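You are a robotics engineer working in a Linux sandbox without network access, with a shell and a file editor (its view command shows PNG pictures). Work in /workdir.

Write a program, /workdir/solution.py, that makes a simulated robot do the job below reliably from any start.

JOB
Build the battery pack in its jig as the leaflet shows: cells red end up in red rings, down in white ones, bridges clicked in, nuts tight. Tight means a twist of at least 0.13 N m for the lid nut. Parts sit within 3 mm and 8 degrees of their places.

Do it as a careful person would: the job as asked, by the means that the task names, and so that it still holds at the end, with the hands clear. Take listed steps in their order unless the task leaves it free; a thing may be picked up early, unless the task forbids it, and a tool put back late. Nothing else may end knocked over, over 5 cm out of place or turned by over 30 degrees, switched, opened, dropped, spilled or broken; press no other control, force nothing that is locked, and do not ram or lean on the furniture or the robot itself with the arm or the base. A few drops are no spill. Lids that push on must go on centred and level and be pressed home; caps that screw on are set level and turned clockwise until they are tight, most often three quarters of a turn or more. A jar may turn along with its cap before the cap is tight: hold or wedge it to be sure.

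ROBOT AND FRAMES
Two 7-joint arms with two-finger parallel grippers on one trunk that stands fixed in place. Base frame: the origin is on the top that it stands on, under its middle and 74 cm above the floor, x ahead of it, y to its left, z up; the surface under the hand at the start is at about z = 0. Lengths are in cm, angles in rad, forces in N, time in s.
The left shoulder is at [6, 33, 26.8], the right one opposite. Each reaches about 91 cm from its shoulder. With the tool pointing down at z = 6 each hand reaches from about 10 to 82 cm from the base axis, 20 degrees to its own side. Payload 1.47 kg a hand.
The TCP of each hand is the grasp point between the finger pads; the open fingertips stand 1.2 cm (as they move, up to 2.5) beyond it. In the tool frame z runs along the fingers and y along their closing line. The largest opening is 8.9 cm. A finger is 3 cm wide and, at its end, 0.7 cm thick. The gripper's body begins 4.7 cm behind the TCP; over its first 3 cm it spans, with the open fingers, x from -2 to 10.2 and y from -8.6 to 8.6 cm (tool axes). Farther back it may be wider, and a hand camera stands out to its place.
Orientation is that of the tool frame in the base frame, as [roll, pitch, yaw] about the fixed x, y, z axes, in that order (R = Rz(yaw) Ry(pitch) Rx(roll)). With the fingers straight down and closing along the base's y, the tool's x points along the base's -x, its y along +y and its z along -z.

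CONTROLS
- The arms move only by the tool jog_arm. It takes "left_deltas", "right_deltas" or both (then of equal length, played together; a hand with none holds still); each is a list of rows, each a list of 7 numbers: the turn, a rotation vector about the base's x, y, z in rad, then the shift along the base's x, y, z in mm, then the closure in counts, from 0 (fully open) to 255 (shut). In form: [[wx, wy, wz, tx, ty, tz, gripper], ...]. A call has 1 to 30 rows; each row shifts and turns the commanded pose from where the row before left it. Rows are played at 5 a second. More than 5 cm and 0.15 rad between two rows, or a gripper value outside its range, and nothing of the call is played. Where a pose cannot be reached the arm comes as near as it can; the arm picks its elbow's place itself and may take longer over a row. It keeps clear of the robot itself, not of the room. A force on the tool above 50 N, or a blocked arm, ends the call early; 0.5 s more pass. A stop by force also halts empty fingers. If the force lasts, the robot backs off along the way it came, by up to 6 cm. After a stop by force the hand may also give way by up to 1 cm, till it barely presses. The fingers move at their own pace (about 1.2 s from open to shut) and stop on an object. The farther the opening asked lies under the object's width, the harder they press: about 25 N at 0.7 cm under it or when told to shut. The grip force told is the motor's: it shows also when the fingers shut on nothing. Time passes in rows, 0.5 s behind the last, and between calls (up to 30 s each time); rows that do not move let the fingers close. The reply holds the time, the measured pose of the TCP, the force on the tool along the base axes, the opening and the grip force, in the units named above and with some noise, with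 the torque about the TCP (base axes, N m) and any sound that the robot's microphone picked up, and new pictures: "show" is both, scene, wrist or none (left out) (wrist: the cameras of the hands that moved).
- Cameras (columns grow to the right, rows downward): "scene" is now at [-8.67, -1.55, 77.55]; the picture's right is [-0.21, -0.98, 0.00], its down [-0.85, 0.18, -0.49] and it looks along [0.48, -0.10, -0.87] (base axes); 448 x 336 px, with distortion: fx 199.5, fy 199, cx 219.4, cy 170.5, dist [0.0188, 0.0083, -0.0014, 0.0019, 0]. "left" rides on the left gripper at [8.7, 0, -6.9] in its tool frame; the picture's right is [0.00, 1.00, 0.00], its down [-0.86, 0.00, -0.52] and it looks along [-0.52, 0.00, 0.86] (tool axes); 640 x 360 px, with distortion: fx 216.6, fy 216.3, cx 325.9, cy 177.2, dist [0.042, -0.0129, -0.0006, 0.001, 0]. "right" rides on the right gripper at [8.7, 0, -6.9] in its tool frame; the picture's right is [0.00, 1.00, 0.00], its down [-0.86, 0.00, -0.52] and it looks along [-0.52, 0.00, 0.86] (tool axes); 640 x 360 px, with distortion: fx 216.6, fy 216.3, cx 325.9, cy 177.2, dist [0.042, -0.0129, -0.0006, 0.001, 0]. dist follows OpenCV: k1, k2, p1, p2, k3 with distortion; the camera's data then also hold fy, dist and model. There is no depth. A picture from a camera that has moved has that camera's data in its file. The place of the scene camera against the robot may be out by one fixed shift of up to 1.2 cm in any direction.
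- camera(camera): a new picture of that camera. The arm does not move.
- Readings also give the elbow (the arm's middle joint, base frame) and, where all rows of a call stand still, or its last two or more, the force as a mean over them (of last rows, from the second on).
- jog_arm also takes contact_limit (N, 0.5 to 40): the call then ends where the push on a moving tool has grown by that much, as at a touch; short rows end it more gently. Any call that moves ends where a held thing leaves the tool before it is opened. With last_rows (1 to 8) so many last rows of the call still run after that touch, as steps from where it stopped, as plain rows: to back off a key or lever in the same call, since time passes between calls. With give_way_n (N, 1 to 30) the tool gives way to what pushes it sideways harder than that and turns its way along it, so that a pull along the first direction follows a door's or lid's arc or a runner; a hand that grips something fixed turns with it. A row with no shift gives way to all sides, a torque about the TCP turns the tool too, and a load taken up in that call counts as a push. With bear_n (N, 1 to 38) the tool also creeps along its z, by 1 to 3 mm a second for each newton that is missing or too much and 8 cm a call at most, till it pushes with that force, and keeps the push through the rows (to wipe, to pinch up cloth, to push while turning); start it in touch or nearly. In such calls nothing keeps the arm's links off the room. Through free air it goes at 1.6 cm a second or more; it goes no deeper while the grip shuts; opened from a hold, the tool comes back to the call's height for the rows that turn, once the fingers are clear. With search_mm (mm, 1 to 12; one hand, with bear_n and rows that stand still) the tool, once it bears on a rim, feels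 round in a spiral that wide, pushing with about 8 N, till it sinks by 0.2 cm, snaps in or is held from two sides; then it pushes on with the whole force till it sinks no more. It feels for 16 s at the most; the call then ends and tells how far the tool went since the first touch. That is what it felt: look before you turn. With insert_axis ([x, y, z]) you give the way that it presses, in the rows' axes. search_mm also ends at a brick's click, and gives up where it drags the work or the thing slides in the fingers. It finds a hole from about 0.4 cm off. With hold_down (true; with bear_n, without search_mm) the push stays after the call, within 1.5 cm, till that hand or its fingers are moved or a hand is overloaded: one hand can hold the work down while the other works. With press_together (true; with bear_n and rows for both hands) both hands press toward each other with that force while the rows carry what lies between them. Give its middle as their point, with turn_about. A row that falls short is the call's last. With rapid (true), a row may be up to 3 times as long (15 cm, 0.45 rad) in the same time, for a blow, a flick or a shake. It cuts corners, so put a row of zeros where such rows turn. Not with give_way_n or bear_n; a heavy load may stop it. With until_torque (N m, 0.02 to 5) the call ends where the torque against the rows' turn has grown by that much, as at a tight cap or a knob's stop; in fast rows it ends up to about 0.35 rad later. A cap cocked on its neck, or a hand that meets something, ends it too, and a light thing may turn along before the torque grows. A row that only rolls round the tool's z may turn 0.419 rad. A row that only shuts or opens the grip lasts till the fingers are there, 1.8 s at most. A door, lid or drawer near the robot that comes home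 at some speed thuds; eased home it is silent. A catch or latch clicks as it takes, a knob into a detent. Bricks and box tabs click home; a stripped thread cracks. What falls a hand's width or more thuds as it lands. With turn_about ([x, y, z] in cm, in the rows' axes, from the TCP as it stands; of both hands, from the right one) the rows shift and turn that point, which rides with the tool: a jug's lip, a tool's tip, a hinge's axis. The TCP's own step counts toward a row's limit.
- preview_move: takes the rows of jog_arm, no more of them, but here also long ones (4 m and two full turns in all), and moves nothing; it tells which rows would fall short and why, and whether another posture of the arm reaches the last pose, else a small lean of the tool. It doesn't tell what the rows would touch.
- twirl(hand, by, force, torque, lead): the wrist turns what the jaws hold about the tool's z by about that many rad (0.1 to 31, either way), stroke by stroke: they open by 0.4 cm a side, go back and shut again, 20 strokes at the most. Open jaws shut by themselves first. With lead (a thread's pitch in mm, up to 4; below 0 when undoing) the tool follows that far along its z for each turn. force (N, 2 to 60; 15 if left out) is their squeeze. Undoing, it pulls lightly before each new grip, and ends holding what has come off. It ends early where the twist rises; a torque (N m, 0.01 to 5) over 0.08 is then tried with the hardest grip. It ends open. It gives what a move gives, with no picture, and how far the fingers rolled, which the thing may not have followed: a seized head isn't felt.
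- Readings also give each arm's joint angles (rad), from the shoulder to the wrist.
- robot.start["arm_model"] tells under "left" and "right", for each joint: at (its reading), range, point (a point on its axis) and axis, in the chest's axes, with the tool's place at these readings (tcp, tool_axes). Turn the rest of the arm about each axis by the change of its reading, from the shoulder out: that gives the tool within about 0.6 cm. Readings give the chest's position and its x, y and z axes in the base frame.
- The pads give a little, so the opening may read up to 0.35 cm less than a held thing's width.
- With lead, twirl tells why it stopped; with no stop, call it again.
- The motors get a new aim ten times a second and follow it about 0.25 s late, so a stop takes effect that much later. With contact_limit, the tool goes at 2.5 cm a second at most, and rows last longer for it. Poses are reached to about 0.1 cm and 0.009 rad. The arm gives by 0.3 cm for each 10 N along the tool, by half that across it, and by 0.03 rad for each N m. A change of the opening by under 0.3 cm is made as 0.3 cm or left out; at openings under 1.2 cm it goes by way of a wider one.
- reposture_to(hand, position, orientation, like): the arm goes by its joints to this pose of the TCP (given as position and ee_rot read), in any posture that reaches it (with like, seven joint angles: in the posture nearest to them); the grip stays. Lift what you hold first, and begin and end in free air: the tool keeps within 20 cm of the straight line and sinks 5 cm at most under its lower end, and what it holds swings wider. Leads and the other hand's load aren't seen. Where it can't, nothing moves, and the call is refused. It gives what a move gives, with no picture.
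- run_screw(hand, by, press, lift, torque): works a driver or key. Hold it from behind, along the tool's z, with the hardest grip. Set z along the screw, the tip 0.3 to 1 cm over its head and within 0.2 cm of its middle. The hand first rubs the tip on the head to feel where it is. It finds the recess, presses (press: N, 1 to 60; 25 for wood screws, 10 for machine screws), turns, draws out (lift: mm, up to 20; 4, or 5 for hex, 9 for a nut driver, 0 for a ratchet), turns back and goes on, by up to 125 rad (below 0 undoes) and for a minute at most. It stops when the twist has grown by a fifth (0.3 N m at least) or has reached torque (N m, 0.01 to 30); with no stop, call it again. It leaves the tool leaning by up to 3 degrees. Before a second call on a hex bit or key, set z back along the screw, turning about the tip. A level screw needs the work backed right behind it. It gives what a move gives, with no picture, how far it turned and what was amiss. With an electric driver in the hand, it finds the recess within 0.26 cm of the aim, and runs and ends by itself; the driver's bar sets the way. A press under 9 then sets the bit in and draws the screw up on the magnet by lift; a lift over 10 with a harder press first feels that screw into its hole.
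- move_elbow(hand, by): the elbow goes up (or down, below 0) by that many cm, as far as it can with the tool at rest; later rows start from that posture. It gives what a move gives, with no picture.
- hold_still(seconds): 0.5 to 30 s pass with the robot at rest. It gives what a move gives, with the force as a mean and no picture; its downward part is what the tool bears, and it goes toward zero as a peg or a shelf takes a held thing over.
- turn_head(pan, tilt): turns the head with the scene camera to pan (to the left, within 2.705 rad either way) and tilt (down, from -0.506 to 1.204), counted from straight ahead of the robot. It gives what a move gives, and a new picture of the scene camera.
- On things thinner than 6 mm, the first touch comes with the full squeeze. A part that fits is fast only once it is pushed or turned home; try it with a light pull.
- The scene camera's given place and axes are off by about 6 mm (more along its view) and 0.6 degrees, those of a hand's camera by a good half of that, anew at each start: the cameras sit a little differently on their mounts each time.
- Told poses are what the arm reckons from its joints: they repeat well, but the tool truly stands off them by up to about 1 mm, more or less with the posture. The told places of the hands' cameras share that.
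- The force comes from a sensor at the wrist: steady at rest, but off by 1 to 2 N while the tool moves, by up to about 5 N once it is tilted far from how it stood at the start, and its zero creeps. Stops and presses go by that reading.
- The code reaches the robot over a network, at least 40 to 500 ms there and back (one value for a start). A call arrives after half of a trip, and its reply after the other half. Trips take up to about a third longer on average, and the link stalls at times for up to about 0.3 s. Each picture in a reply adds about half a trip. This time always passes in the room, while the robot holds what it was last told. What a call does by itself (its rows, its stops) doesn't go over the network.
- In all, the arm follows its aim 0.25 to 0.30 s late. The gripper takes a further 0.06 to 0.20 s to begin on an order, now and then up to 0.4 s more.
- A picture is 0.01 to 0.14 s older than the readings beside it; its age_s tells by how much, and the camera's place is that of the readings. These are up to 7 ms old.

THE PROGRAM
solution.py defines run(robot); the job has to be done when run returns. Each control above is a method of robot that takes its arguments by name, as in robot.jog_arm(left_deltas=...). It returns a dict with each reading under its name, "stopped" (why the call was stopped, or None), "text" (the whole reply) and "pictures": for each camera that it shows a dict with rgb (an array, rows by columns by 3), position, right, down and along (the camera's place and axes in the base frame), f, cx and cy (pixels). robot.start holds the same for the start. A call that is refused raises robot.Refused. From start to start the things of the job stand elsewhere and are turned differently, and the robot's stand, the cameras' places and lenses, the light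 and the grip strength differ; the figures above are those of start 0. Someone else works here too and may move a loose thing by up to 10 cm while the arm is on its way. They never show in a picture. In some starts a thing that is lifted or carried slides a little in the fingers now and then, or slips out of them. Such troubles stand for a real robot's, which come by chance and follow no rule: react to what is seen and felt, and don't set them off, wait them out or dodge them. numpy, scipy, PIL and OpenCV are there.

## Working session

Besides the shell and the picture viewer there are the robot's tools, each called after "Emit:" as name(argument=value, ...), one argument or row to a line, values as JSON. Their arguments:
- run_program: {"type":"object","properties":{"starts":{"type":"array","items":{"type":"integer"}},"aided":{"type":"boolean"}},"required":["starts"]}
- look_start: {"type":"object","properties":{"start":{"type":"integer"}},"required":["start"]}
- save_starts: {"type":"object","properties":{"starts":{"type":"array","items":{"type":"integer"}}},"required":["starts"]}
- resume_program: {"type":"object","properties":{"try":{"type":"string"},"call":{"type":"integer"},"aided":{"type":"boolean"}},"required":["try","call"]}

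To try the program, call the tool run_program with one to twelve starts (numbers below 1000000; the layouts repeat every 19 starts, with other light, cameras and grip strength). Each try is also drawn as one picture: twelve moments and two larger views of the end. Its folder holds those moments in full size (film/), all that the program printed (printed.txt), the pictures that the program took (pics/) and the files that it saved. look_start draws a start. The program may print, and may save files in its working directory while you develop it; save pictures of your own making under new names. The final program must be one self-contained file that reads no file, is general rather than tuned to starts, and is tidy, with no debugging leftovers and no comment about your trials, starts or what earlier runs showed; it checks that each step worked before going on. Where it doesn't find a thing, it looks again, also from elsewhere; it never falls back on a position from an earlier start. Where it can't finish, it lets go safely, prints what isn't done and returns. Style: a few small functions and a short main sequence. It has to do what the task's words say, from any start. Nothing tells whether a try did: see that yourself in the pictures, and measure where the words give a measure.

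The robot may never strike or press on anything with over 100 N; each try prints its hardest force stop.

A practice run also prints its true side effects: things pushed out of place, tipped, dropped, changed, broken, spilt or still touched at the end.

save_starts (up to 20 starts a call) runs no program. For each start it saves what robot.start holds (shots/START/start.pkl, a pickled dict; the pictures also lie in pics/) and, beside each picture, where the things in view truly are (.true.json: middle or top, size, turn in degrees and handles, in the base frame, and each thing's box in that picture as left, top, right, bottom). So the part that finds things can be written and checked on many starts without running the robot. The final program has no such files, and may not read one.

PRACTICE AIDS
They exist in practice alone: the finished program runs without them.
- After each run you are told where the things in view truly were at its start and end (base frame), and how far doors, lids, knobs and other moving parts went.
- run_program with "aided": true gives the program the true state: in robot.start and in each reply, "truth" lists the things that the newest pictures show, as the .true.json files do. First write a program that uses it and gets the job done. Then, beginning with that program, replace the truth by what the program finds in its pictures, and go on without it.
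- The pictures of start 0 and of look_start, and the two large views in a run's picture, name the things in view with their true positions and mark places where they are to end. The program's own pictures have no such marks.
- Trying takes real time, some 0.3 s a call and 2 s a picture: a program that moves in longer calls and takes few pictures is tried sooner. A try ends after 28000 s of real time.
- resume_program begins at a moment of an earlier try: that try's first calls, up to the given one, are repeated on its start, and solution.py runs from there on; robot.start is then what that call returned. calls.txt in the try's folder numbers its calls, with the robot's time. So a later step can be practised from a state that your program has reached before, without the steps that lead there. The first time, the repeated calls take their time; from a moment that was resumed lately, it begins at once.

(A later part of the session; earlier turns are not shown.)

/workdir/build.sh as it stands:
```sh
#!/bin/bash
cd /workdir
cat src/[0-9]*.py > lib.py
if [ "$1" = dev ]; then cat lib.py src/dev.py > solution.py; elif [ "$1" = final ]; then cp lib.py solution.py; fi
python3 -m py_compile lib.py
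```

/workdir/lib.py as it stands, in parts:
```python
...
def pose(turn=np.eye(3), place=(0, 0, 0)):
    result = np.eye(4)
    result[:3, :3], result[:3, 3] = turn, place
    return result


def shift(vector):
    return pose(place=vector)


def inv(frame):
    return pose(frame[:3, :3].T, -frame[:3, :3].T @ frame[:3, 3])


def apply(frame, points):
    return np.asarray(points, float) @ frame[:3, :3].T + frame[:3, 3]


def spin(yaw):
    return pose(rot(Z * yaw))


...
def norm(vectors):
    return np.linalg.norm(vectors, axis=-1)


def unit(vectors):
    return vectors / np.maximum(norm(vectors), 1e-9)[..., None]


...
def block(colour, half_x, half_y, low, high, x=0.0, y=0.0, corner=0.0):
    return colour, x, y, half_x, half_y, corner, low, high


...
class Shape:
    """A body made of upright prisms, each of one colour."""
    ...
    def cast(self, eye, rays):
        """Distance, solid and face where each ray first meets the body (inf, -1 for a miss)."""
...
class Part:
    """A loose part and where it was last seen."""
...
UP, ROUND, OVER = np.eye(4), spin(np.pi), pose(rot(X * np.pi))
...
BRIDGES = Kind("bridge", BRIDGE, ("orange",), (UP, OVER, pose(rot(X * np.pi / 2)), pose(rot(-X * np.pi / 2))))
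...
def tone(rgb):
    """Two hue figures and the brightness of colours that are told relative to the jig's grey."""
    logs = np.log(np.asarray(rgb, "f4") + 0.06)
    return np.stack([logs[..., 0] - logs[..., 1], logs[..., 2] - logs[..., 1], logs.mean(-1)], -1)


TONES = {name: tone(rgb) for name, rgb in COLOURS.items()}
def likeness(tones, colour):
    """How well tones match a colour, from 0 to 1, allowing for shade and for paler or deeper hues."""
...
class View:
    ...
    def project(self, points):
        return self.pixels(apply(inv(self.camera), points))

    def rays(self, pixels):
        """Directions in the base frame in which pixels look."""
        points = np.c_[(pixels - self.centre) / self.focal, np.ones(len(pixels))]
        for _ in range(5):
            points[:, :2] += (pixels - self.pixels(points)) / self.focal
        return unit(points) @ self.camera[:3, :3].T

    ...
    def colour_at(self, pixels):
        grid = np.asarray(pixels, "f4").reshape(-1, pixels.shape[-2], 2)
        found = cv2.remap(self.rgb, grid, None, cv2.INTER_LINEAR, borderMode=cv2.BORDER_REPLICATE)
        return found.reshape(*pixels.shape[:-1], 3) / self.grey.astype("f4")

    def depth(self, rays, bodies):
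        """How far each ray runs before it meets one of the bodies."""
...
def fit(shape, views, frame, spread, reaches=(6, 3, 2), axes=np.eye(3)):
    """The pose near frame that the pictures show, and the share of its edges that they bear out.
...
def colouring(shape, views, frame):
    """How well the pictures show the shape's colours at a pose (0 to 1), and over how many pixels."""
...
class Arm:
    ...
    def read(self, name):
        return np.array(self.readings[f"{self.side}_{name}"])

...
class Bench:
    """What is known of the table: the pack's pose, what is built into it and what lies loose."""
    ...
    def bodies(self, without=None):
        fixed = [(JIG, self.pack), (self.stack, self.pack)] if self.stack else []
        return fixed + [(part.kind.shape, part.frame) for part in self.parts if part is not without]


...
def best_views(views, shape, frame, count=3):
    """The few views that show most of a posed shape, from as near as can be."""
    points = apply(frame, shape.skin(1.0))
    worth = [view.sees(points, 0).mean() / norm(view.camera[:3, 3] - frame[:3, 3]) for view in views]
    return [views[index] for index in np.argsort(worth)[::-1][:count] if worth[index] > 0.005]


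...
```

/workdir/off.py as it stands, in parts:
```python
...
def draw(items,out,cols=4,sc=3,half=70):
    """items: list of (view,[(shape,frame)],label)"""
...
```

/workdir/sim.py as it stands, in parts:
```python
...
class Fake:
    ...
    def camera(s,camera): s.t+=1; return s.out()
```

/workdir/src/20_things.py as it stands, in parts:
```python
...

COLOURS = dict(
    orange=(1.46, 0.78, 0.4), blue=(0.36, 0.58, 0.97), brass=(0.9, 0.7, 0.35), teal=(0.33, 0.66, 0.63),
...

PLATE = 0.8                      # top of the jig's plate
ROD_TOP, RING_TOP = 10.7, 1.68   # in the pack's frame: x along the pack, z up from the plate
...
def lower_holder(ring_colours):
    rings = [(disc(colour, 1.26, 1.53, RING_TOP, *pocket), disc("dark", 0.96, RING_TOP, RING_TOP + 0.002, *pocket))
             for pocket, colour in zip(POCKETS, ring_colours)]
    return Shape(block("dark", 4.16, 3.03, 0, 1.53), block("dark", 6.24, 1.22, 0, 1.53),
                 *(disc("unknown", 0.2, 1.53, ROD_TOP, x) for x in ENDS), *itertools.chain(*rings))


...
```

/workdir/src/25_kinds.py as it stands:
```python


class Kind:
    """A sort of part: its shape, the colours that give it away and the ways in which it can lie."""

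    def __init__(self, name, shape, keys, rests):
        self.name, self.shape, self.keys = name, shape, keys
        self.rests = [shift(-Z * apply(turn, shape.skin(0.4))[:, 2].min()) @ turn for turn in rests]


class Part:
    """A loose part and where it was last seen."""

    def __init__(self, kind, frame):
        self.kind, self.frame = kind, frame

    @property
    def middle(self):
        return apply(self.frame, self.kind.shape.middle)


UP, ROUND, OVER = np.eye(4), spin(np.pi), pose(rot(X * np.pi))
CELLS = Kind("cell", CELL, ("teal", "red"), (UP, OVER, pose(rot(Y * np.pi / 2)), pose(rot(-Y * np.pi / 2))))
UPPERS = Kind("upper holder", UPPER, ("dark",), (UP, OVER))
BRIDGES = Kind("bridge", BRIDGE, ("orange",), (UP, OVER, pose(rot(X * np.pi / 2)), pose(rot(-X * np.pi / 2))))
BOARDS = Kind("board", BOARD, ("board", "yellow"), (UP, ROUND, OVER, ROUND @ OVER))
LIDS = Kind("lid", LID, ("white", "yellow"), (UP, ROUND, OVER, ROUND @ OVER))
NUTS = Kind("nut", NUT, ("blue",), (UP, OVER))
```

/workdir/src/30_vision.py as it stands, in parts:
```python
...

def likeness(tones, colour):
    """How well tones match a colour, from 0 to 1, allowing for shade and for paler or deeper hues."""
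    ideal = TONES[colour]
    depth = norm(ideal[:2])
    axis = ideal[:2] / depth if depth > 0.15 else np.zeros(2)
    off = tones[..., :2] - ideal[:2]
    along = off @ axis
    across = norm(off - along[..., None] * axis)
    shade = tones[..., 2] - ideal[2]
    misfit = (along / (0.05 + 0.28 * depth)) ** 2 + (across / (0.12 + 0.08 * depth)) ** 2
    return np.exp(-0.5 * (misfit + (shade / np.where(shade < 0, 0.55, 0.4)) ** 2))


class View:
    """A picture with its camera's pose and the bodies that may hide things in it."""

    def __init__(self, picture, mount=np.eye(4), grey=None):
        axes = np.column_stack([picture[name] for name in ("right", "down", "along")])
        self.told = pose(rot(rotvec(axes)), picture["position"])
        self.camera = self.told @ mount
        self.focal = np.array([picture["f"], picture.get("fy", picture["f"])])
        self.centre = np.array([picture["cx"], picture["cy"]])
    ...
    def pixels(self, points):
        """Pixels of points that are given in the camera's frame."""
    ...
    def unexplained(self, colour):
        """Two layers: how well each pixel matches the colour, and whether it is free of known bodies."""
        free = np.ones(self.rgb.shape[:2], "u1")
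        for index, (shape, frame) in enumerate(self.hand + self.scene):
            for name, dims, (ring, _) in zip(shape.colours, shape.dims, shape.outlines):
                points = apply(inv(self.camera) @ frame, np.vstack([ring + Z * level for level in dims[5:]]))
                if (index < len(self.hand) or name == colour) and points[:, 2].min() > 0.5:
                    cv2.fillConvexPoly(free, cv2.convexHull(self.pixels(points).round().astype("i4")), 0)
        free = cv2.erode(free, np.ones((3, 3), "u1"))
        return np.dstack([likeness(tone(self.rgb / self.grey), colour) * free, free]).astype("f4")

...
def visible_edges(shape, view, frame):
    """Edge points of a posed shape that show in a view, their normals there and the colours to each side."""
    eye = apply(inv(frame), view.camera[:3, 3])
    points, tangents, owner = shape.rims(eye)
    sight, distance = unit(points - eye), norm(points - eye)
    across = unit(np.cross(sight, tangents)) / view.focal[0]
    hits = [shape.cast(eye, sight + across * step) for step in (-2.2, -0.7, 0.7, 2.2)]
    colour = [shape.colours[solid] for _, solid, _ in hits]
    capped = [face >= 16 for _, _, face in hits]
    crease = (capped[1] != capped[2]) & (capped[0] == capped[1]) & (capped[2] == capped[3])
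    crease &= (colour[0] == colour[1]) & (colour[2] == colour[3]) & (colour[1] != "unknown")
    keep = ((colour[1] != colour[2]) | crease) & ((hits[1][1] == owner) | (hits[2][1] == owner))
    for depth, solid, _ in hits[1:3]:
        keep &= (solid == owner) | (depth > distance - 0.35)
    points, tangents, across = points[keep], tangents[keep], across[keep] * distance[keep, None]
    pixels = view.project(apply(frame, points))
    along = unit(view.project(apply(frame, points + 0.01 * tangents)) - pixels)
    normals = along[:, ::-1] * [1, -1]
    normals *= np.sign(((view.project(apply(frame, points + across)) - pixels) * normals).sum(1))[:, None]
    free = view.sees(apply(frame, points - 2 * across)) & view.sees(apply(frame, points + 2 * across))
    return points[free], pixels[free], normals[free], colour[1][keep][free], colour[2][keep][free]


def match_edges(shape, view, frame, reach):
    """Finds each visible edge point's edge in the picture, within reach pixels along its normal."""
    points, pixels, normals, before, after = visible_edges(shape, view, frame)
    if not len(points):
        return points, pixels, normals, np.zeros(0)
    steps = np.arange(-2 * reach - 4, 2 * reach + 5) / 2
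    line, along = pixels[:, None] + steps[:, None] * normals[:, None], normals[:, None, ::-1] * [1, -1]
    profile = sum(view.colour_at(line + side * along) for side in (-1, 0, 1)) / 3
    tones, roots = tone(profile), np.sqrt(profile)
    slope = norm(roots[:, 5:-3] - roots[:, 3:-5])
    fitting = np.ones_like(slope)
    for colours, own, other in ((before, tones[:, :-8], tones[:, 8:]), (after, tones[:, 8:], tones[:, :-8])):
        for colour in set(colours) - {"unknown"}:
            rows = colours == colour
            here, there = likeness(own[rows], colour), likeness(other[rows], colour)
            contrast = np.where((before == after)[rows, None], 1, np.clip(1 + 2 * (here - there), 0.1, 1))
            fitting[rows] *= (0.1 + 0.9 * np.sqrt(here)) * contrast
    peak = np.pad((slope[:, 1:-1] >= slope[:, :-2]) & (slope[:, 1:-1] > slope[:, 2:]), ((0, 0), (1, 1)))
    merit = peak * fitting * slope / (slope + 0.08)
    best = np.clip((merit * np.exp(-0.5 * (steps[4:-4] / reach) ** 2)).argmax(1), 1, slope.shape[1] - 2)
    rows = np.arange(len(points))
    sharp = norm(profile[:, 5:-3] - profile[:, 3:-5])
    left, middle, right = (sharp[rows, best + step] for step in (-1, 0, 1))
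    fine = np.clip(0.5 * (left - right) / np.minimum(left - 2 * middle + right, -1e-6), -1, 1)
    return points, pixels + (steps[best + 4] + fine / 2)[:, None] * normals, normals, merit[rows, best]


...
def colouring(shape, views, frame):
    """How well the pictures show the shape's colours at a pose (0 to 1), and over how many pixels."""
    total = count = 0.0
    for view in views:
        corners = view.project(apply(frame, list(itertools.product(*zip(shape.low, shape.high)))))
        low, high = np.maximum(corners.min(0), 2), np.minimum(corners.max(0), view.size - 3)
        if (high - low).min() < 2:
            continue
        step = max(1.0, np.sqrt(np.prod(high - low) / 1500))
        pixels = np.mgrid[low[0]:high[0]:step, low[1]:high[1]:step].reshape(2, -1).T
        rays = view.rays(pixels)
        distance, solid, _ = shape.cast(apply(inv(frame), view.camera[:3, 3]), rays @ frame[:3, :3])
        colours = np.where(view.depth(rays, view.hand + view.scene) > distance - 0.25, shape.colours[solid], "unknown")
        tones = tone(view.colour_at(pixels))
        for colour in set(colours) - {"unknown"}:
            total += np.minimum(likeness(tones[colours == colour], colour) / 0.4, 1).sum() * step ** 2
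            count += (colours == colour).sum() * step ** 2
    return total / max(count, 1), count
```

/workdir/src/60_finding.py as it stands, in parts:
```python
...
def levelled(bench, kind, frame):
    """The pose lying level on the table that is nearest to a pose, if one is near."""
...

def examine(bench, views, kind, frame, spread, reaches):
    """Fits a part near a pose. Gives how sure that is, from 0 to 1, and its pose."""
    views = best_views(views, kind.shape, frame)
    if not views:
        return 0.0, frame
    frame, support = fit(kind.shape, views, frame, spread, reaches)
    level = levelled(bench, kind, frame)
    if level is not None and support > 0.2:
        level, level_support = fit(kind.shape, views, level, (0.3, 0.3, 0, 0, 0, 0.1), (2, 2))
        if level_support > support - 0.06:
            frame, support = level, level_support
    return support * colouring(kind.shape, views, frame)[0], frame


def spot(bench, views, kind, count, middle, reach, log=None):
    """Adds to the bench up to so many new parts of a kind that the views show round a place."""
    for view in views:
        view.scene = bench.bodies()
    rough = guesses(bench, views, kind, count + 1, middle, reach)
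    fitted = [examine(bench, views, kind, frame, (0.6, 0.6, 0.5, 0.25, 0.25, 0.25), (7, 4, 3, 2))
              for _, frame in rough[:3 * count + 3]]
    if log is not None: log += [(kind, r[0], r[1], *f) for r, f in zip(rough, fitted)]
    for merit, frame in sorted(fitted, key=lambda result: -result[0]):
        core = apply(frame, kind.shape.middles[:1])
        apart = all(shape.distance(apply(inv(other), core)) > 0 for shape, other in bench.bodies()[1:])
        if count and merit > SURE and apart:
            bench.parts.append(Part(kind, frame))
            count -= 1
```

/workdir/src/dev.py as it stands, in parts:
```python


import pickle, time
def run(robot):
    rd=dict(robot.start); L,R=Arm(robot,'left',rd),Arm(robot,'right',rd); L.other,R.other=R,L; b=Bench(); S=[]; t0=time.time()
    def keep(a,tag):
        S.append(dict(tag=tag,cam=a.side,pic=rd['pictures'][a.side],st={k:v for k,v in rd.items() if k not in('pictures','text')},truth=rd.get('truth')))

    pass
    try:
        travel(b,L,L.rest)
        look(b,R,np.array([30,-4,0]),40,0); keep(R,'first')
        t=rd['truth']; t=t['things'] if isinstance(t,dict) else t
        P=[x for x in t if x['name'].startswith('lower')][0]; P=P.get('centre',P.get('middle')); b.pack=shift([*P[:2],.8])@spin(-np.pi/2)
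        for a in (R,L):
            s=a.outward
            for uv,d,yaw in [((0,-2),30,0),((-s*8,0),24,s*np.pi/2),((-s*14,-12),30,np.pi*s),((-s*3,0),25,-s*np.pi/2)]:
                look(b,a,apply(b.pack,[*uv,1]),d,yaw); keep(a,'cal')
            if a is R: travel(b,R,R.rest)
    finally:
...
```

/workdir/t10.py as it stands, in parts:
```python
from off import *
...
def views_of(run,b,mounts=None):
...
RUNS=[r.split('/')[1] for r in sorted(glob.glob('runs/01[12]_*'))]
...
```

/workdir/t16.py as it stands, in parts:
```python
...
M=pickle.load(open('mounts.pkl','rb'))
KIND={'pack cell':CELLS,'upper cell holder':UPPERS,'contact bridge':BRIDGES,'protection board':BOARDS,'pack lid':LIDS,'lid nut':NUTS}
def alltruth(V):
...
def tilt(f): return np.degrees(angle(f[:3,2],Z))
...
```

View /workdir/start0/pics/000_scene.png

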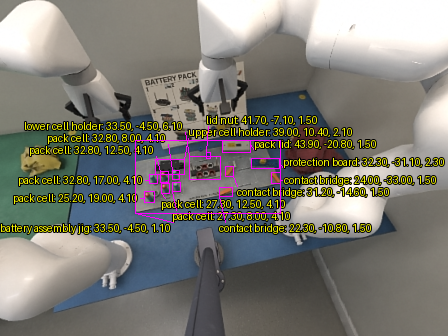

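```bash
cd /workdir && export OMP_NUM_THREADS=1 && ./build.sh && cat > t17.py <<'E'
from t16 import *
run=[r for r in RUNS if r.endswith(sys.argv[1])][0]
b=Bench(); b.pack=M[run]['pack']; b.stack=lower_holder(['red','white']*3); V=views_of(run,b,M[run]); T=alltruth(V)
items=[]
for t in T:
    k=KIND[t['name']]
    if k.name not in sys.argv[2].split(','): continue
    print(t)
    yaw=np.radians(t['yaw'])+(np.pi/2 if k is BRIDGES else 0)
    f=shift(t['centre'])@spin(yaw)@shift(-k.shape.middle)
    vs=best_views(V,k.shape,f)
    g,s=fit(k.shape,vs,f,(0.6,0.6,0.5,.25,.25,.25),(4,3,2))
    print('  ',apply(g,k.shape.middle)-t['centre'],round(tilt(g)),round(s,2),colouring(k.shape,vs,g))
    items+=[(v,[(k.shape,f)],f'{k.name} d{norm(v.camera[:3,3]-f[:3,3]):.0f}') for v in vs]
draw(items,'v/a.png',cols=6,sc=2,half=60)
E
python3 t17.py 21 bridge,nut,lid
```

```text
{'name': 'pack lid', 'centre': [36.5, -26.5, 1.5], 'size': [12.6, 5.6, 1.4], 'yaw': -90.0, 'tilt': 0, 'foot_top_z': [0.8, 2.2]}
   [ 0.229 -0.211 -0.522] 4 0.61 (np.float64(0.9650955316132281), np.float64(10603.71720149088))
{'name': 'contact bridge', 'centre': [19.9, -22.8, 1.5], 'size': [1.4, 5.0, 1.4], 'yaw': -166.0, 'tilt': 0, 'foot_top_z': [0.8, 2.2]}
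   [-0.093  0.051 -0.107] 8 0.76 (np.float64(0.9668093137990111), np.float64(1566.0))
{'name': 'contact bridge', 'centre': [8.8, -13.7, 0.7], 'size': [1.4, 5.0, 1.4], 'yaw': 134.0, 'tilt': 0, 'foot_top_z': [0.0, 1.4]}
   [-0.274  0.06  -0.36 ] 2 0.77 (np.float64(0.9090796109619187), np.float64(2483.0983306753933))
{'name': 'contact bridge', 'centre': [24.4, -37.0, 1.5], 'size': [1.4, 5.0, 1.4], 'yaw': 77.0, 'tilt': 0, 'foot_top_z': [0.8, 2.2]}
   [ 0.034  0.014 -0.138] 1 0.82 (np.float64(0.9593358956385613), np.float64(2132.1647400980783))
{'name': 'lid nut', 'centre': [34.6, -1.2, 1.5], 'size': [2.2, 2.2, 1.3], 'yaw': -77.0, 'tilt': 0, 'foot_top_z': [0.8, 2.1]}
   [-0.104  0.078 -0.038] 4 0.92 (np.float64(0.9158708616883893), np.float64(1101.0))
{'name': 'lid nut', 'centre': [35.1, -16.2, 1.5], 'size': [2.2, 2.2, 1.3], 'yaw': -151.0, 'tilt': 0, 'foot_top_z': [0.8, 2.1]}
   [-0.01   0.107 -0.085] 1 0.88 (np.float64(0.9533576782623855), np.float64(1082.0))
```

View /workdir/v/a.png

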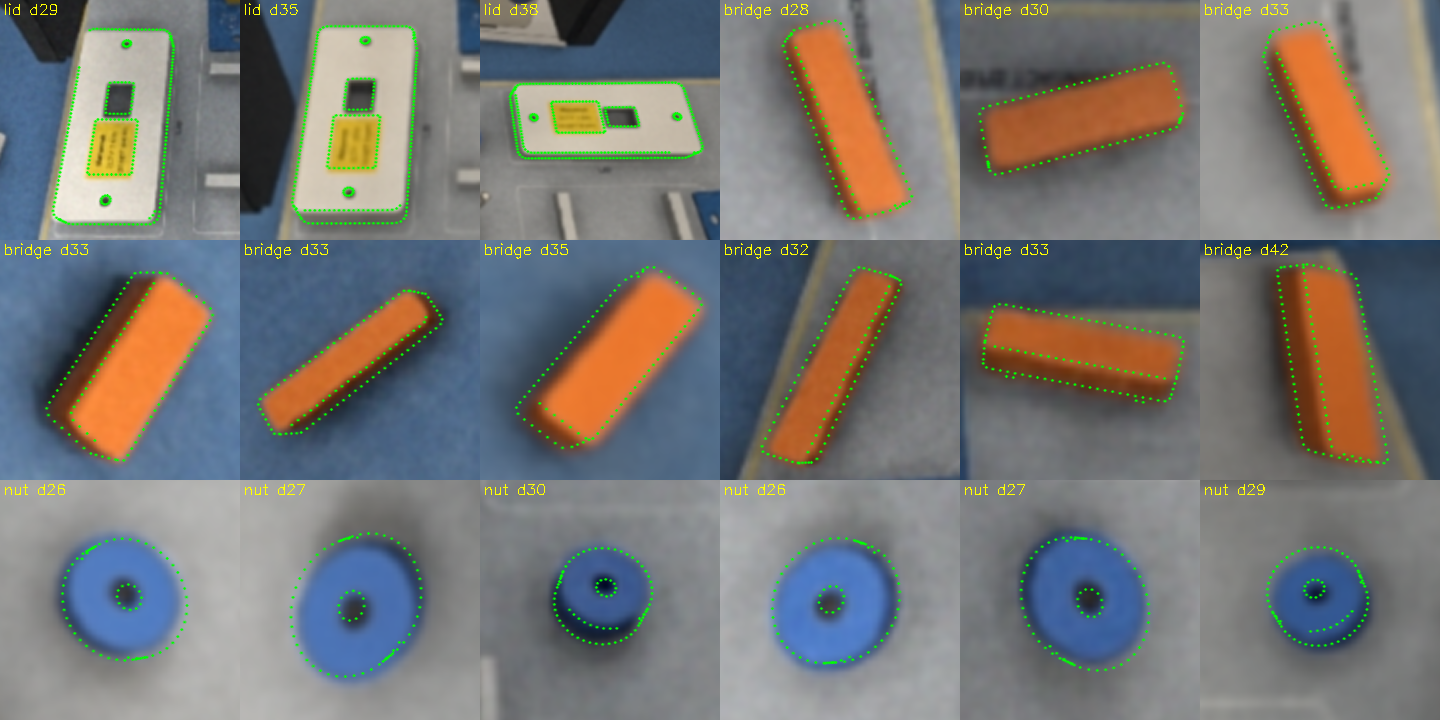

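```bash
cd /workdir && export OMP_NUM_THREADS=1 && cat > t18.py <<'E'
from t16 import *
items=[]
for n in sys.argv[1:]:
    run=[r for r in RUNS if r.endswith(n)][0]
    b=Bench(); b.pack=M[run]['pack']; b.stack=lower_holder(['red','white']*3); V=views_of(run,b,M[run]); T=alltruth(V)
    S=Shape(block('unknown',7,5,0,6)); f=b.pack@shift([-17,-3.5,0])
    items+=[(v,[(S,f)],f'{n} d{norm(v.camera[:3,3]-f[:3,3]):.0f}') for v in best_views(V,S,f,4)]
draw(items,'v/a.png',cols=4,sc=3,half=60)
E
python3 t18.py 21 22 30; grep -A16 "== start 2$\|== start 2 " truth_all.txt | head -20
```

```text
== start 2 [40.75, 21.92, 28.22] [37.64, -10.71, 30.37] [-3.142, 0.0, -3.141] [3.141, 0.0, 3.142] [-0.058, 1.063] [0.02, -0.0, 26.77]
   battery pack l [55.8, -6.2, 13.3] [42.0, 19.3, 26.5] -97.0 0 [0.0, 26.5]
   contact bridge [8.8, -13.7, 0.7] [1.4, 5.0, 1.4] 134.0 0 [0.0, 1.4]
   contact bridge [19.9, -22.8, 1.5] [1.4, 5.0, 1.4] -166.0 0 [0.8, 2.2]
   contact bridge [24.4, -37.0, 1.5] [1.4, 5.0, 1.4] 77.0 0 [0.8, 2.2]
   lid nut        [34.6, -1.2, 1.5] [2.2, 2.2, 1.3] -77.0 0 [0.8, 2.1]
   lid nut        [35.1, -16.2, 1.5] [2.2, 2.2, 1.3] -151.0 0 [0.8, 2.1]
   lower cell hol [28.5, -9.5, 6.1] [12.4, 6.1, 10.7] -90.0 0 [0.8, 11.5]
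   pack cell      [19.0, 24.9, 0.9] [1.8, 1.8, 6.5] 0.0 90 [-0.4, 2.2]
   pack cell      [22.3, 3.0, 4.1] [1.8, 1.8, 6.5] -90.0 180 [0.8, 7.3]
   pack cell      [22.3, 7.5, 4.1] [1.8, 1.8, 6.5] -90.0 0 [0.8, 7.3]
   pack cell      [27.8, 3.0, 4.1] [1.8, 1.8, 6.5] -90.0 180 [0.8, 7.3]
   pack cell      [27.8, 7.5, 4.1] [1.8, 1.8, 6.5] -90.0 0 [0.8, 7.3]
   pack cell      [27.8, 12.0, 4.1] [1.8, 1.8, 6.5] -90.0 180 [0.8, 7.3]
   pack lid       [36.5, -26.5, 1.5] [12.6, 5.6, 1.4] -90.0 0 [0.8, 2.2]
   protection boa [29.5, -38.3, 1.9] [12.2, 4.0, 2.2] 93.0 0 [0.8, 3.0]
   upper cell hol [37.4, 18.3, 2.1] [12.8, 6.1, 2.5] -98.0 0 [0.8, 3.3]
```

View /workdir/v/a.png

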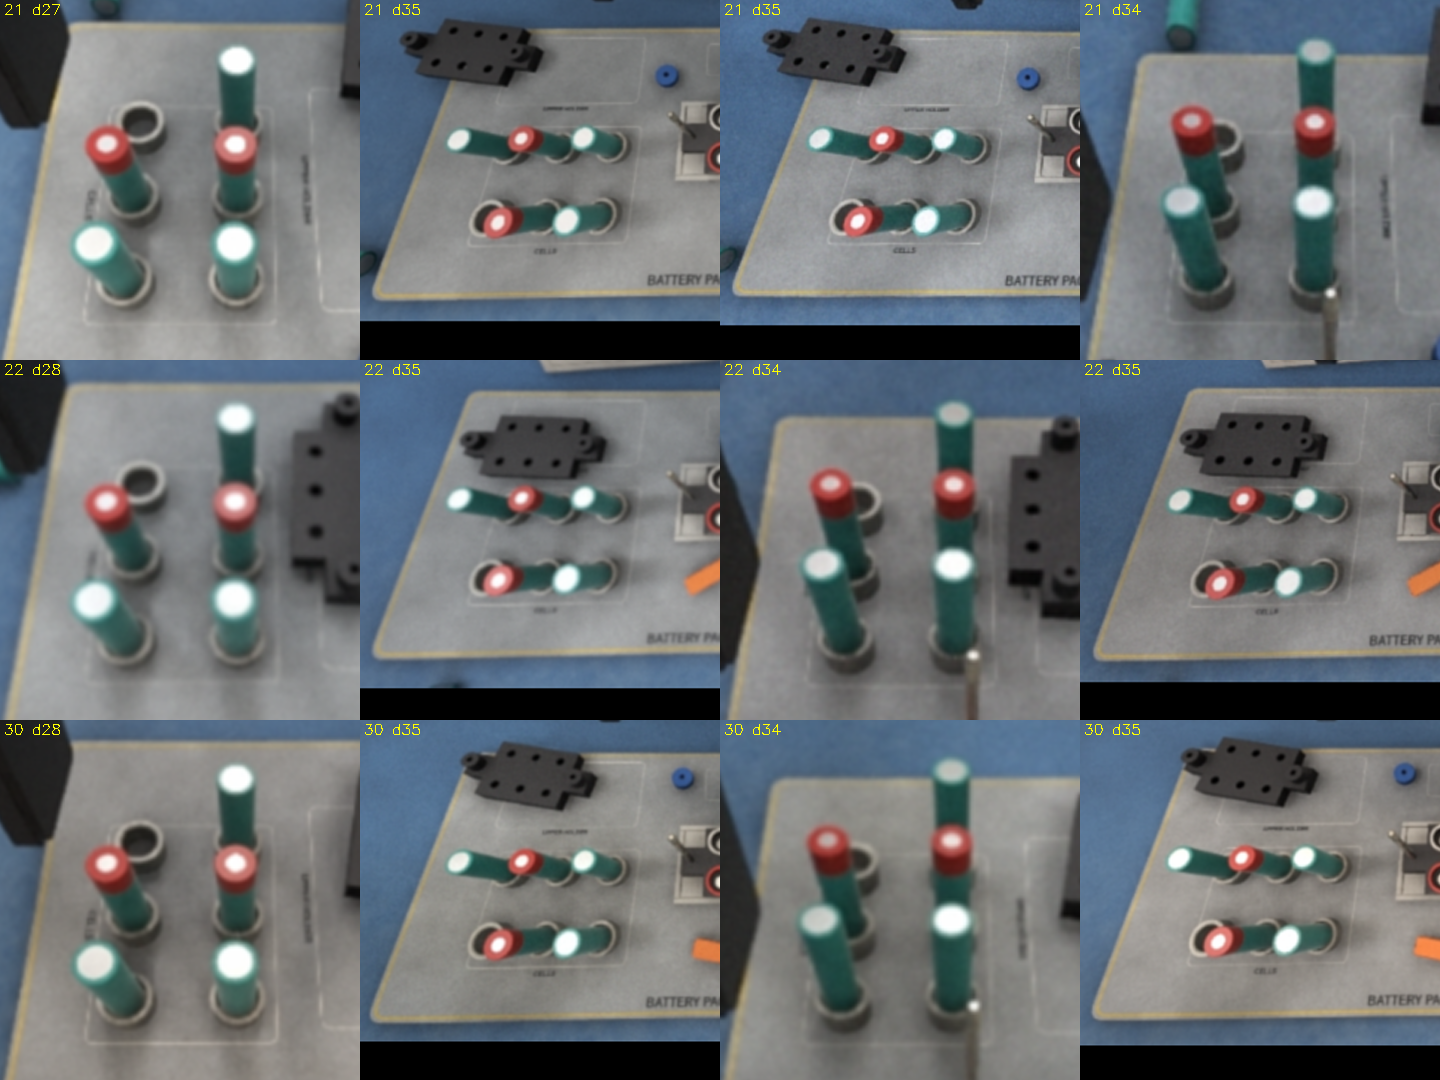

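```bash
cd /workdir && export OMP_NUM_THREADS=1 && cat > t19.py <<'E'
from t16 import *
def tframe(t):
    k=KIND[t['name']]; yaw=np.radians(t['yaw'])+(np.pi/2 if k is BRIDGES else 0)
    return k,shift(t['centre'])@spin(yaw)@(OVER if t['tilt']==180 else UP)@shift(-k.shape.middle)
if __name__=='__main__':
  S={}
  for run in RUNS:
    b=Bench(); b.pack=M[run]['pack']; b.stack=lower_holder(['red','white']*3); V=views_of(run,b,M[run]); T=alltruth(V)
    b.parts=[Part(*tframe(t)) for t in T if t['tilt'] in(0,180)]
    for p in b.parts:
        for v in V: v.scene=b.bodies(p)
        shape,frame=p.kind.shape,p.frame
        for view in best_views(V,shape,frame):
            corners = view.project(apply(frame, list(itertools.product(*zip(shape.low, shape.high)))))
            low, high = np.maximum(corners.min(0), 2), np.minimum(corners.max(0), view.size - 3)
            if (high-low).min()<3: continue
            g=np.mgrid[low[0]:high[0], low[1]:high[1]]; pixels=g.reshape(2,-1).T; rays=view.rays(pixels)
            d,solid,face=shape.cast(apply(inv(frame), view.camera[:3, 3]), rays @ frame[:3, :3])
            ok=view.depth(rays, view.hand + view.scene) > d - 0.25; col=view.colour_at(pixels)
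            for c in set(shape.colours[solid])-{'unknown'}:
                for top in(0,1):
                    m=(ok&(shape.colours[solid]==c)&((face>=16)==top)).reshape(g.shape[1:]).astype('u1'); m=cv2.erode(m,np.ones((3,3),'u1'),borderValue=0).ravel()>0
                    if m.sum()>3: S.setdefault((p.kind.name,str(c),top),[]).append(np.median(col[m],0))
  for k,c in sorted(S.items()):
    c=np.array(c); t=tone(c); print(k,len(c),np.median(c,0).round(2),'tone',np.median(t,0).round(2),'p5',np.percentile(t,5,0).round(2),'p95',np.percentile(t,95,0).round(2),'now',TONES[k[1]].round(2),'like',np.percentile(likeness(t,k[1]),[5,50]).round(2))
E
python3 t19.py
```

```text
('board', 'board', 1) 33 [0.29 0.51 0.75] tone [-0.44  0.35 -0.6 ] p5 [-0.5   0.32 -0.73] p95 [-0.4   0.37 -0.48] now [-0.42  0.35 -0.57] like [0.91 0.97]
('board', 'yellow', 0) 33 [0.8  0.63 0.2 ] tone [ 0.22 -1.01 -0.61] p5 [ 0.19 -1.13 -0.74] p95 [ 0.23 -0.86 -0.49] now [ 0.17 -1.12 -0.22] like [0.47 0.69]
('board', 'yellow', 1) 33 [1.31 1.05 0.35] tone [ 0.21 -1.02 -0.16] p5 [ 0.2  -1.09 -0.33] p95 [ 0.24 -0.87 -0.07] now [ 0.17 -1.12 -0.22] like [0.73 0.91]
('bridge', 'orange', 0) 62 [0.84 0.45 0.25] tone [ 0.57 -0.56 -0.66] p5 [ 0.4  -0.72 -0.9 ] p95 [ 0.64 -0.23 -0.31] now [ 0.59 -0.6  -0.18] like [0.22 0.57]
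('bridge', 'orange', 1) 108 [1.57 0.85 0.39] tone [ 0.6  -0.67 -0.13] p5 [ 0.53 -0.81 -0.36] p95 [ 0.63 -0.51  0.03] now [ 0.59 -0.6  -0.18] like [0.62 0.86]
('bridge', 'steel', 0) 1 [0.87 0.78 0.75] tone [ 0.1  -0.04 -0.15] p5 [ 0.1  -0.04 -0.15] p95 [ 0.1  -0.04 -0.15] now [ 0.   -0.02  0.14] like [0.62 0.62]
('bridge', 'steel', 1) 3 [0.93 0.91 0.89] tone [ 0.02 -0.02 -0.04] p5 [ 0.02 -0.03 -0.06] p95 [0.05 0.03 0.07] now [ 0.   -0.02  0.14] like [0.84 0.91]
('cell', 'red', 0) 111 [0.68 0.27 0.25] tone [ 0.83 -0.05 -0.86] p5 [ 0.52 -0.07 -0.98] p95 [ 1.05  0.03 -0.72] now [ 0.88 -0.04 -0.45] like [0.4  0.68]
('cell', 'red', 1) 129 [1.36 0.65 0.63] tone [ 0.7  -0.02 -0.12] p5 [ 0.44 -0.05 -0.39] p95 [0.96 0.02 0.09] now [ 0.88 -0.04 -0.45] like [0.13 0.59]
('cell', 'steel', 1) 262 [1.69 1.68 1.69] tone [0.01 0.   0.56] p5 [-0.04 -0.03  0.33] p95 [0.09 0.04 0.68] now [ 0.   -0.02  0.14] like [0.36 0.52]
('cell', 'teal', 0) 264 [0.27 0.54 0.52] tone [-0.53 -0.05 -0.73] p5 [-0.75 -0.06 -0.85] p95 [-0.15 -0.01 -0.3 ] now [-0.61 -0.04 -0.55] like [0.1  0.82]
('cell', 'teal', 1) 5 [0.83 1.06 1.02] tone [-0.24 -0.03  0.02] p5 [-0.41 -0.04 -0.09] p95 [-0.15 -0.    0.34] now [-0.61 -0.04 -0.55] like [0.01 0.08]
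('lid', 'white', 0) 37 [0.79 0.77 0.74] tone [ 0.02 -0.05 -0.19] p5 [ 0.01 -0.07 -0.34] p95 [ 0.04 -0.03  0.07] now [ 0.02 -0.05  0.33] like [0.47 0.62]
('lid', 'white', 1) 39 [1.46 1.39 1.3 ] tone [ 0.04 -0.07  0.36] p5 [ 0.03 -0.08  0.24] p95 [ 0.05 -0.06  0.47] now [ 0.02 -0.05  0.33] like [0.92 0.96]
('lid', 'yellow', 1) 39 [1.41 1.16 0.32] tone [ 0.18 -1.18 -0.13] p5 [ 0.16 -1.22 -0.25] p95 [ 0.19 -1.14 -0.02] now [ 0.17 -1.12 -0.22] like [0.87 0.96]
('nut', 'blue', 0) 30 [0.32 0.46 0.7 ] tone [-0.35  0.41 -0.62] p5 [-0.54  0.27 -0.97] p95 [-0.16  0.51 -0.44] now [-0.42  0.48 -0.43] like [0.25 0.69]
('nut', 'blue', 1) 84 [0.46 0.73 1.17] tone [-0.43  0.46 -0.22] p5 [-0.48  0.42 -0.37] p95 [-0.36  0.49 -0.11] now [-0.42  0.48 -0.43] like [0.69 0.85]
('upper holder', 'dark', 0) 39 [0.16 0.15 0.16] tone [ 0.01  0.01 -1.53] p5 [-0.01 -0.02 -1.78] p95 [ 0.04  0.05 -1.16] now [ 0.    0.02 -0.73] like [0.16 0.33]
('upper holder', 'dark', 1) 39 [0.45 0.44 0.45] tone [ 0.02  0.02 -0.69] p5 [ 0.01  0.01 -0.79] p95 [ 0.03  0.03 -0.55] now [ 0.    0.02 -0.73] like [0.89 0.97]
```

```bash
cd /workdir && export OMP_NUM_THREADS=1 && python3 - <<'E'
import re
p='src/20_things.py'; s=open(p).read()
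a=s.index('COLOURS = dict('); b=s.index('PLATE = 0.8')
s=s[:a]+'''COLOURS = dict(                  # of faces that look up, against the plate's grey
    orange=(1.57, 0.85, 0.39), blue=(0.46, 0.73, 1.17), brass=(1.3, 1.05, 0.55), teal=(0.48, 0.95, 0.91),
    red=(1.3, 0.54, 0.52), dark=(0.42, 0.41, 0.42), white=(1.46, 1.39, 1.3), yellow=(1.36, 1.1, 0.33),
    board=(0.29, 0.51, 0.75), steel=(1.65, 1.65, 1.65), mat=(0.62, 0.83, 1.07), unknown=(np.nan,) * 3)

'''+s[b:]
open(p,'w').write(s)
p='src/30_vision.py'; s=open(p).read()
a=s.index('def likeness('); b=s.index('class View')
s=s[:a]+'''def likeness(tones, ideal):
    """How well tones match ideal ones, from 0 to 1, allowing for shade and for paler or deeper hues."""
    depth = norm(ideal[..., :2])
    axis = unit(ideal[..., :2]) * (depth > 0.15)[..., None]
    off = tones - ideal
    along = (off[..., :2] * axis).sum(-1)
    across = norm(off[..., :2] - along[..., None] * axis)
    misfit = (along / (0.05 + 0.28 * depth)) ** 2 + (across / (0.12 + 0.08 * depth)) ** 2
    return np.exp(-0.5 * (misfit + (off[..., 2] / np.where(ideal[..., 2] < -0.6, 0.45, 0.3)) ** 2))


def paint(shape, frame, solids, faces):
    """The tones that faces of a posed shape should have: darker the less they look up, nan if unknown."""
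    shade = 0.55 * (1 - np.clip(shape.FACES @ frame[2, :3], 0, 1))[faces] * (solids >= 0)
    return np.array([TONES[colour] for colour in shape.colours])[solids] - np.outer(shade, Z)


'''+s[b:]
s=s.replace('''        return np.dstack([likeness(tone(self.rgb / self.grey), colour) * free, free]).astype("f4")''',
'''        tones = tone(self.rgb / self.grey)
        match = np.maximum(likeness(tones, TONES[colour]), likeness(tones, TONES[colour] - 0.5 * Z) * (colour != "white"))
        return np.dstack([match * free, free]).astype("f4")''')
s=s.replace('''    return points[free], pixels[free], normals[free], colour[1][keep][free], colour[2][keep][free]''',
'''    before, after = (paint(shape, frame, *hit[1:])[keep][free] for hit in hits[1:3])
    return points[free], pixels[free], normals[free], before, after''')
s=s.replace("and the colours to each side","and the tones to each side")
a=s.index('    for colours, own, other in'); b=s.index('    peak = ')
s=s[:a]+'''    for ideal, own, other in ((before, tones[:, :-8], tones[:, 8:]), (after, tones[:, 8:], tones[:, :-8])):
        here, there = likeness(own, ideal[:, None]), likeness(other, ideal[:, None])
        fitting *= np.nan_to_num((0.1 + 0.9 * np.sqrt(here)) * np.clip(1 + 2 * (here - there), 0.1, 1), nan=1.0)
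'''+s[b:]
a=s.index('        distance, solid, _ = shape.cast(apply(inv(frame), view.camera'); 
s=s[:a]+'''        distance, solids, faces = shape.cast(apply(inv(frame), view.camera[:3, 3]), rays @ frame[:3, :3])
        match = likeness(tone(view.colour_at(pixels)), paint(shape, frame, solids, faces))
        match = match[(view.depth(rays, view.hand + view.scene) > distance - 0.25) & np.isfinite(match)]
        total += np.minimum(match / 0.4, 1).sum() * step ** 2
        count += len(match) * step ** 2
    return total / max(count, 1), count
'''
open(p,'w').write(s)
p='src/25_kinds.py'; s=open(p).read()
s=s.replace('("dark",), (UP, OVER))','("dark",), (UP,))').replace('(UP, ROUND, OVER, ROUND @ OVER)','(UP, ROUND)')
open(p,'w').write(s)
p='src/60_finding.py'; s=open(p).read()
a=s.index('def examine(')
s=s[:a]+'''def examine(bench, views, kind, frame, reach):
    """Fits a part within reach pixels of a pose, level if it may be. Gives a merit from 0 to 1 and its pose."""
    def tried(start, spread, reaches):
        found, support = fit(kind.shape, views, start, spread, reaches)
        return support * colouring(kind.shape, views, found)[0], found

    views = best_views(views, kind.shape, frame)
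    if not views:
        return 0.0, frame
    flat, loose = (0.6, 0.6, 0, 0, 0, 0.25), (0.4, 0.4, 0.4, 0.25, 0.25, 0.2)
    level = levelled(bench, kind, frame)
    merit, frame = (0.0, frame) if level is None else tried(level, flat, (reach, reach // 2 + 1, 2))
    free_merit, free = tried(frame, loose, (reach, reach // 2 + 1, 3, 2))
    return (merit, frame) if merit > free_merit - 0.1 else (free_merit, free)


'''+s[s.index('def spot('):]
s=s.replace('''    fitted = [examine(bench, views, kind, frame, (0.6, 0.6, 0.5, 0.25, 0.25, 0.25), (7, 4, 3, 2))
              for _, frame in rough[:3 * count + 3]]''','''    fitted = [examine(bench, views, kind, frame, 6) for _, frame in rough[:3 * count + 3]]''')
open(p,'w').write(s)
E
./build.sh && python3 -m cProfile -s cumtime t16.py 21 none | head -45 | cut -c1-150
```

```text
21 44s 13 cell [19.0, 24.9, 0.9] t90: e=0.39 t89 m=0.58; cell [22.3, 3.0, 4.1] t180: MISSED; cell [27.8, 3.0, 4.1] t180: e=0.17 t180 m=0.43; upper hol
         5070911 function calls (5056143 primitive calls) in 45.192 seconds

   Ordered by: cumulative time

   ncalls  tottime  percall  cumtime  percall filename:lineno(function)
    385/1    0.010    0.000   45.194   45.194 {built-in method builtins.exec}
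        1    0.003    0.003   45.194   45.194 t16.py:1(<module>)
        1    0.001    0.001   43.909   43.909 t16.py:12(go)
        6    0.023    0.004   43.757    7.293 lib.py:897(spot)
       49    0.002    0.000   27.155    0.554 lib.py:881(examine)
       93    0.002    0.000   25.350    0.273 lib.py:883(tried)
       93    0.003    0.000   22.056    0.237 lib.py:461(fit)
       93    0.239    0.003   22.032    0.237 lib.py:433(adjust)
      981    0.770    0.001   19.865    0.020 lib.py:409(match_edges)
        6    0.083    0.014   16.504    2.751 lib.py:791(guesses)
      981    0.507    0.001   14.345    0.015 lib.py:385(visible_edges)
     2682    0.979    0.000    9.895    0.004 lib.py:346(depth)
       81    0.821    0.010    9.493    0.117 lib.py:365(unexplained)
     4365    5.534    0.001    9.251    0.002 lib.py:286(likeness)
     2403    0.093    0.000    9.220    0.004 lib.py:378(sees)
   152598    6.145    0.000    6.145    0.000 {method 'reduce' of 'numpy.ufunc' objects}
    10464    3.455    0.000    5.807    0.001 lib.py:126(cast)
     1004    0.100    0.000    5.211    0.005 {built-in method builtins.sum}
    13752    3.870    0.000    5.176    0.000 lib.py:319(pixels)
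     5841    0.044    0.000    4.884    0.001 lib.py:328(project)
    27350    1.456    0.000    4.459    0.000 numeric.py:1556(cross)
       23    0.016    0.001    4.373    0.190 lib.py:797(heat)
      230    0.138    0.001    4.303    0.019 lib.py:799(<genexpr>)
    46273    0.225    0.000    3.720    0.000 lib.py:54(norm)
    46273    1.203    0.000    3.477    0.000 _linalg.py:2623(norm)
       93    0.072    0.001    3.292    0.035 lib.py:474(colouring)
       57    0.007    0.000    3.248    0.057 __init__.py:1(<module>)
    82128    0.754    0.000    2.672    0.000 numeric.py:1482(moveaxis)
    50931    0.132    0.000    2.483    0.000 {method 'sum' of 'numpy.ndarray' objects}
      981    0.979    0.001    2.411    0.002 lib.py:140(rims)
    50931    0.056    0.000    2.351    0.000 _methods.py:49(_sum)
      210    2.073    0.010    2.073    0.010 {filter2D}
       49    0.009    0.000    1.743    0.036 lib.py:861(best_views)
     1884    0.133    0.000    1.669    0.001 lib.py:435(misses)
     1362    0.439    0.000    1.666    0.001 lib.py:277(tone)
   164265    1.077    0.000    1.572    0.000 numeric.py:1420(normalize_axis_tuple)
    39847    0.749    0.000    1.559    0.000 lib.py:36(inv)
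    47739    1.252    0.000    1.295    0.000 lib.py:40(apply)
    480/2    0.008    0.000    1.281    0.641 <frozen importlib._bootstrap>:1349(_find_and_load)
```

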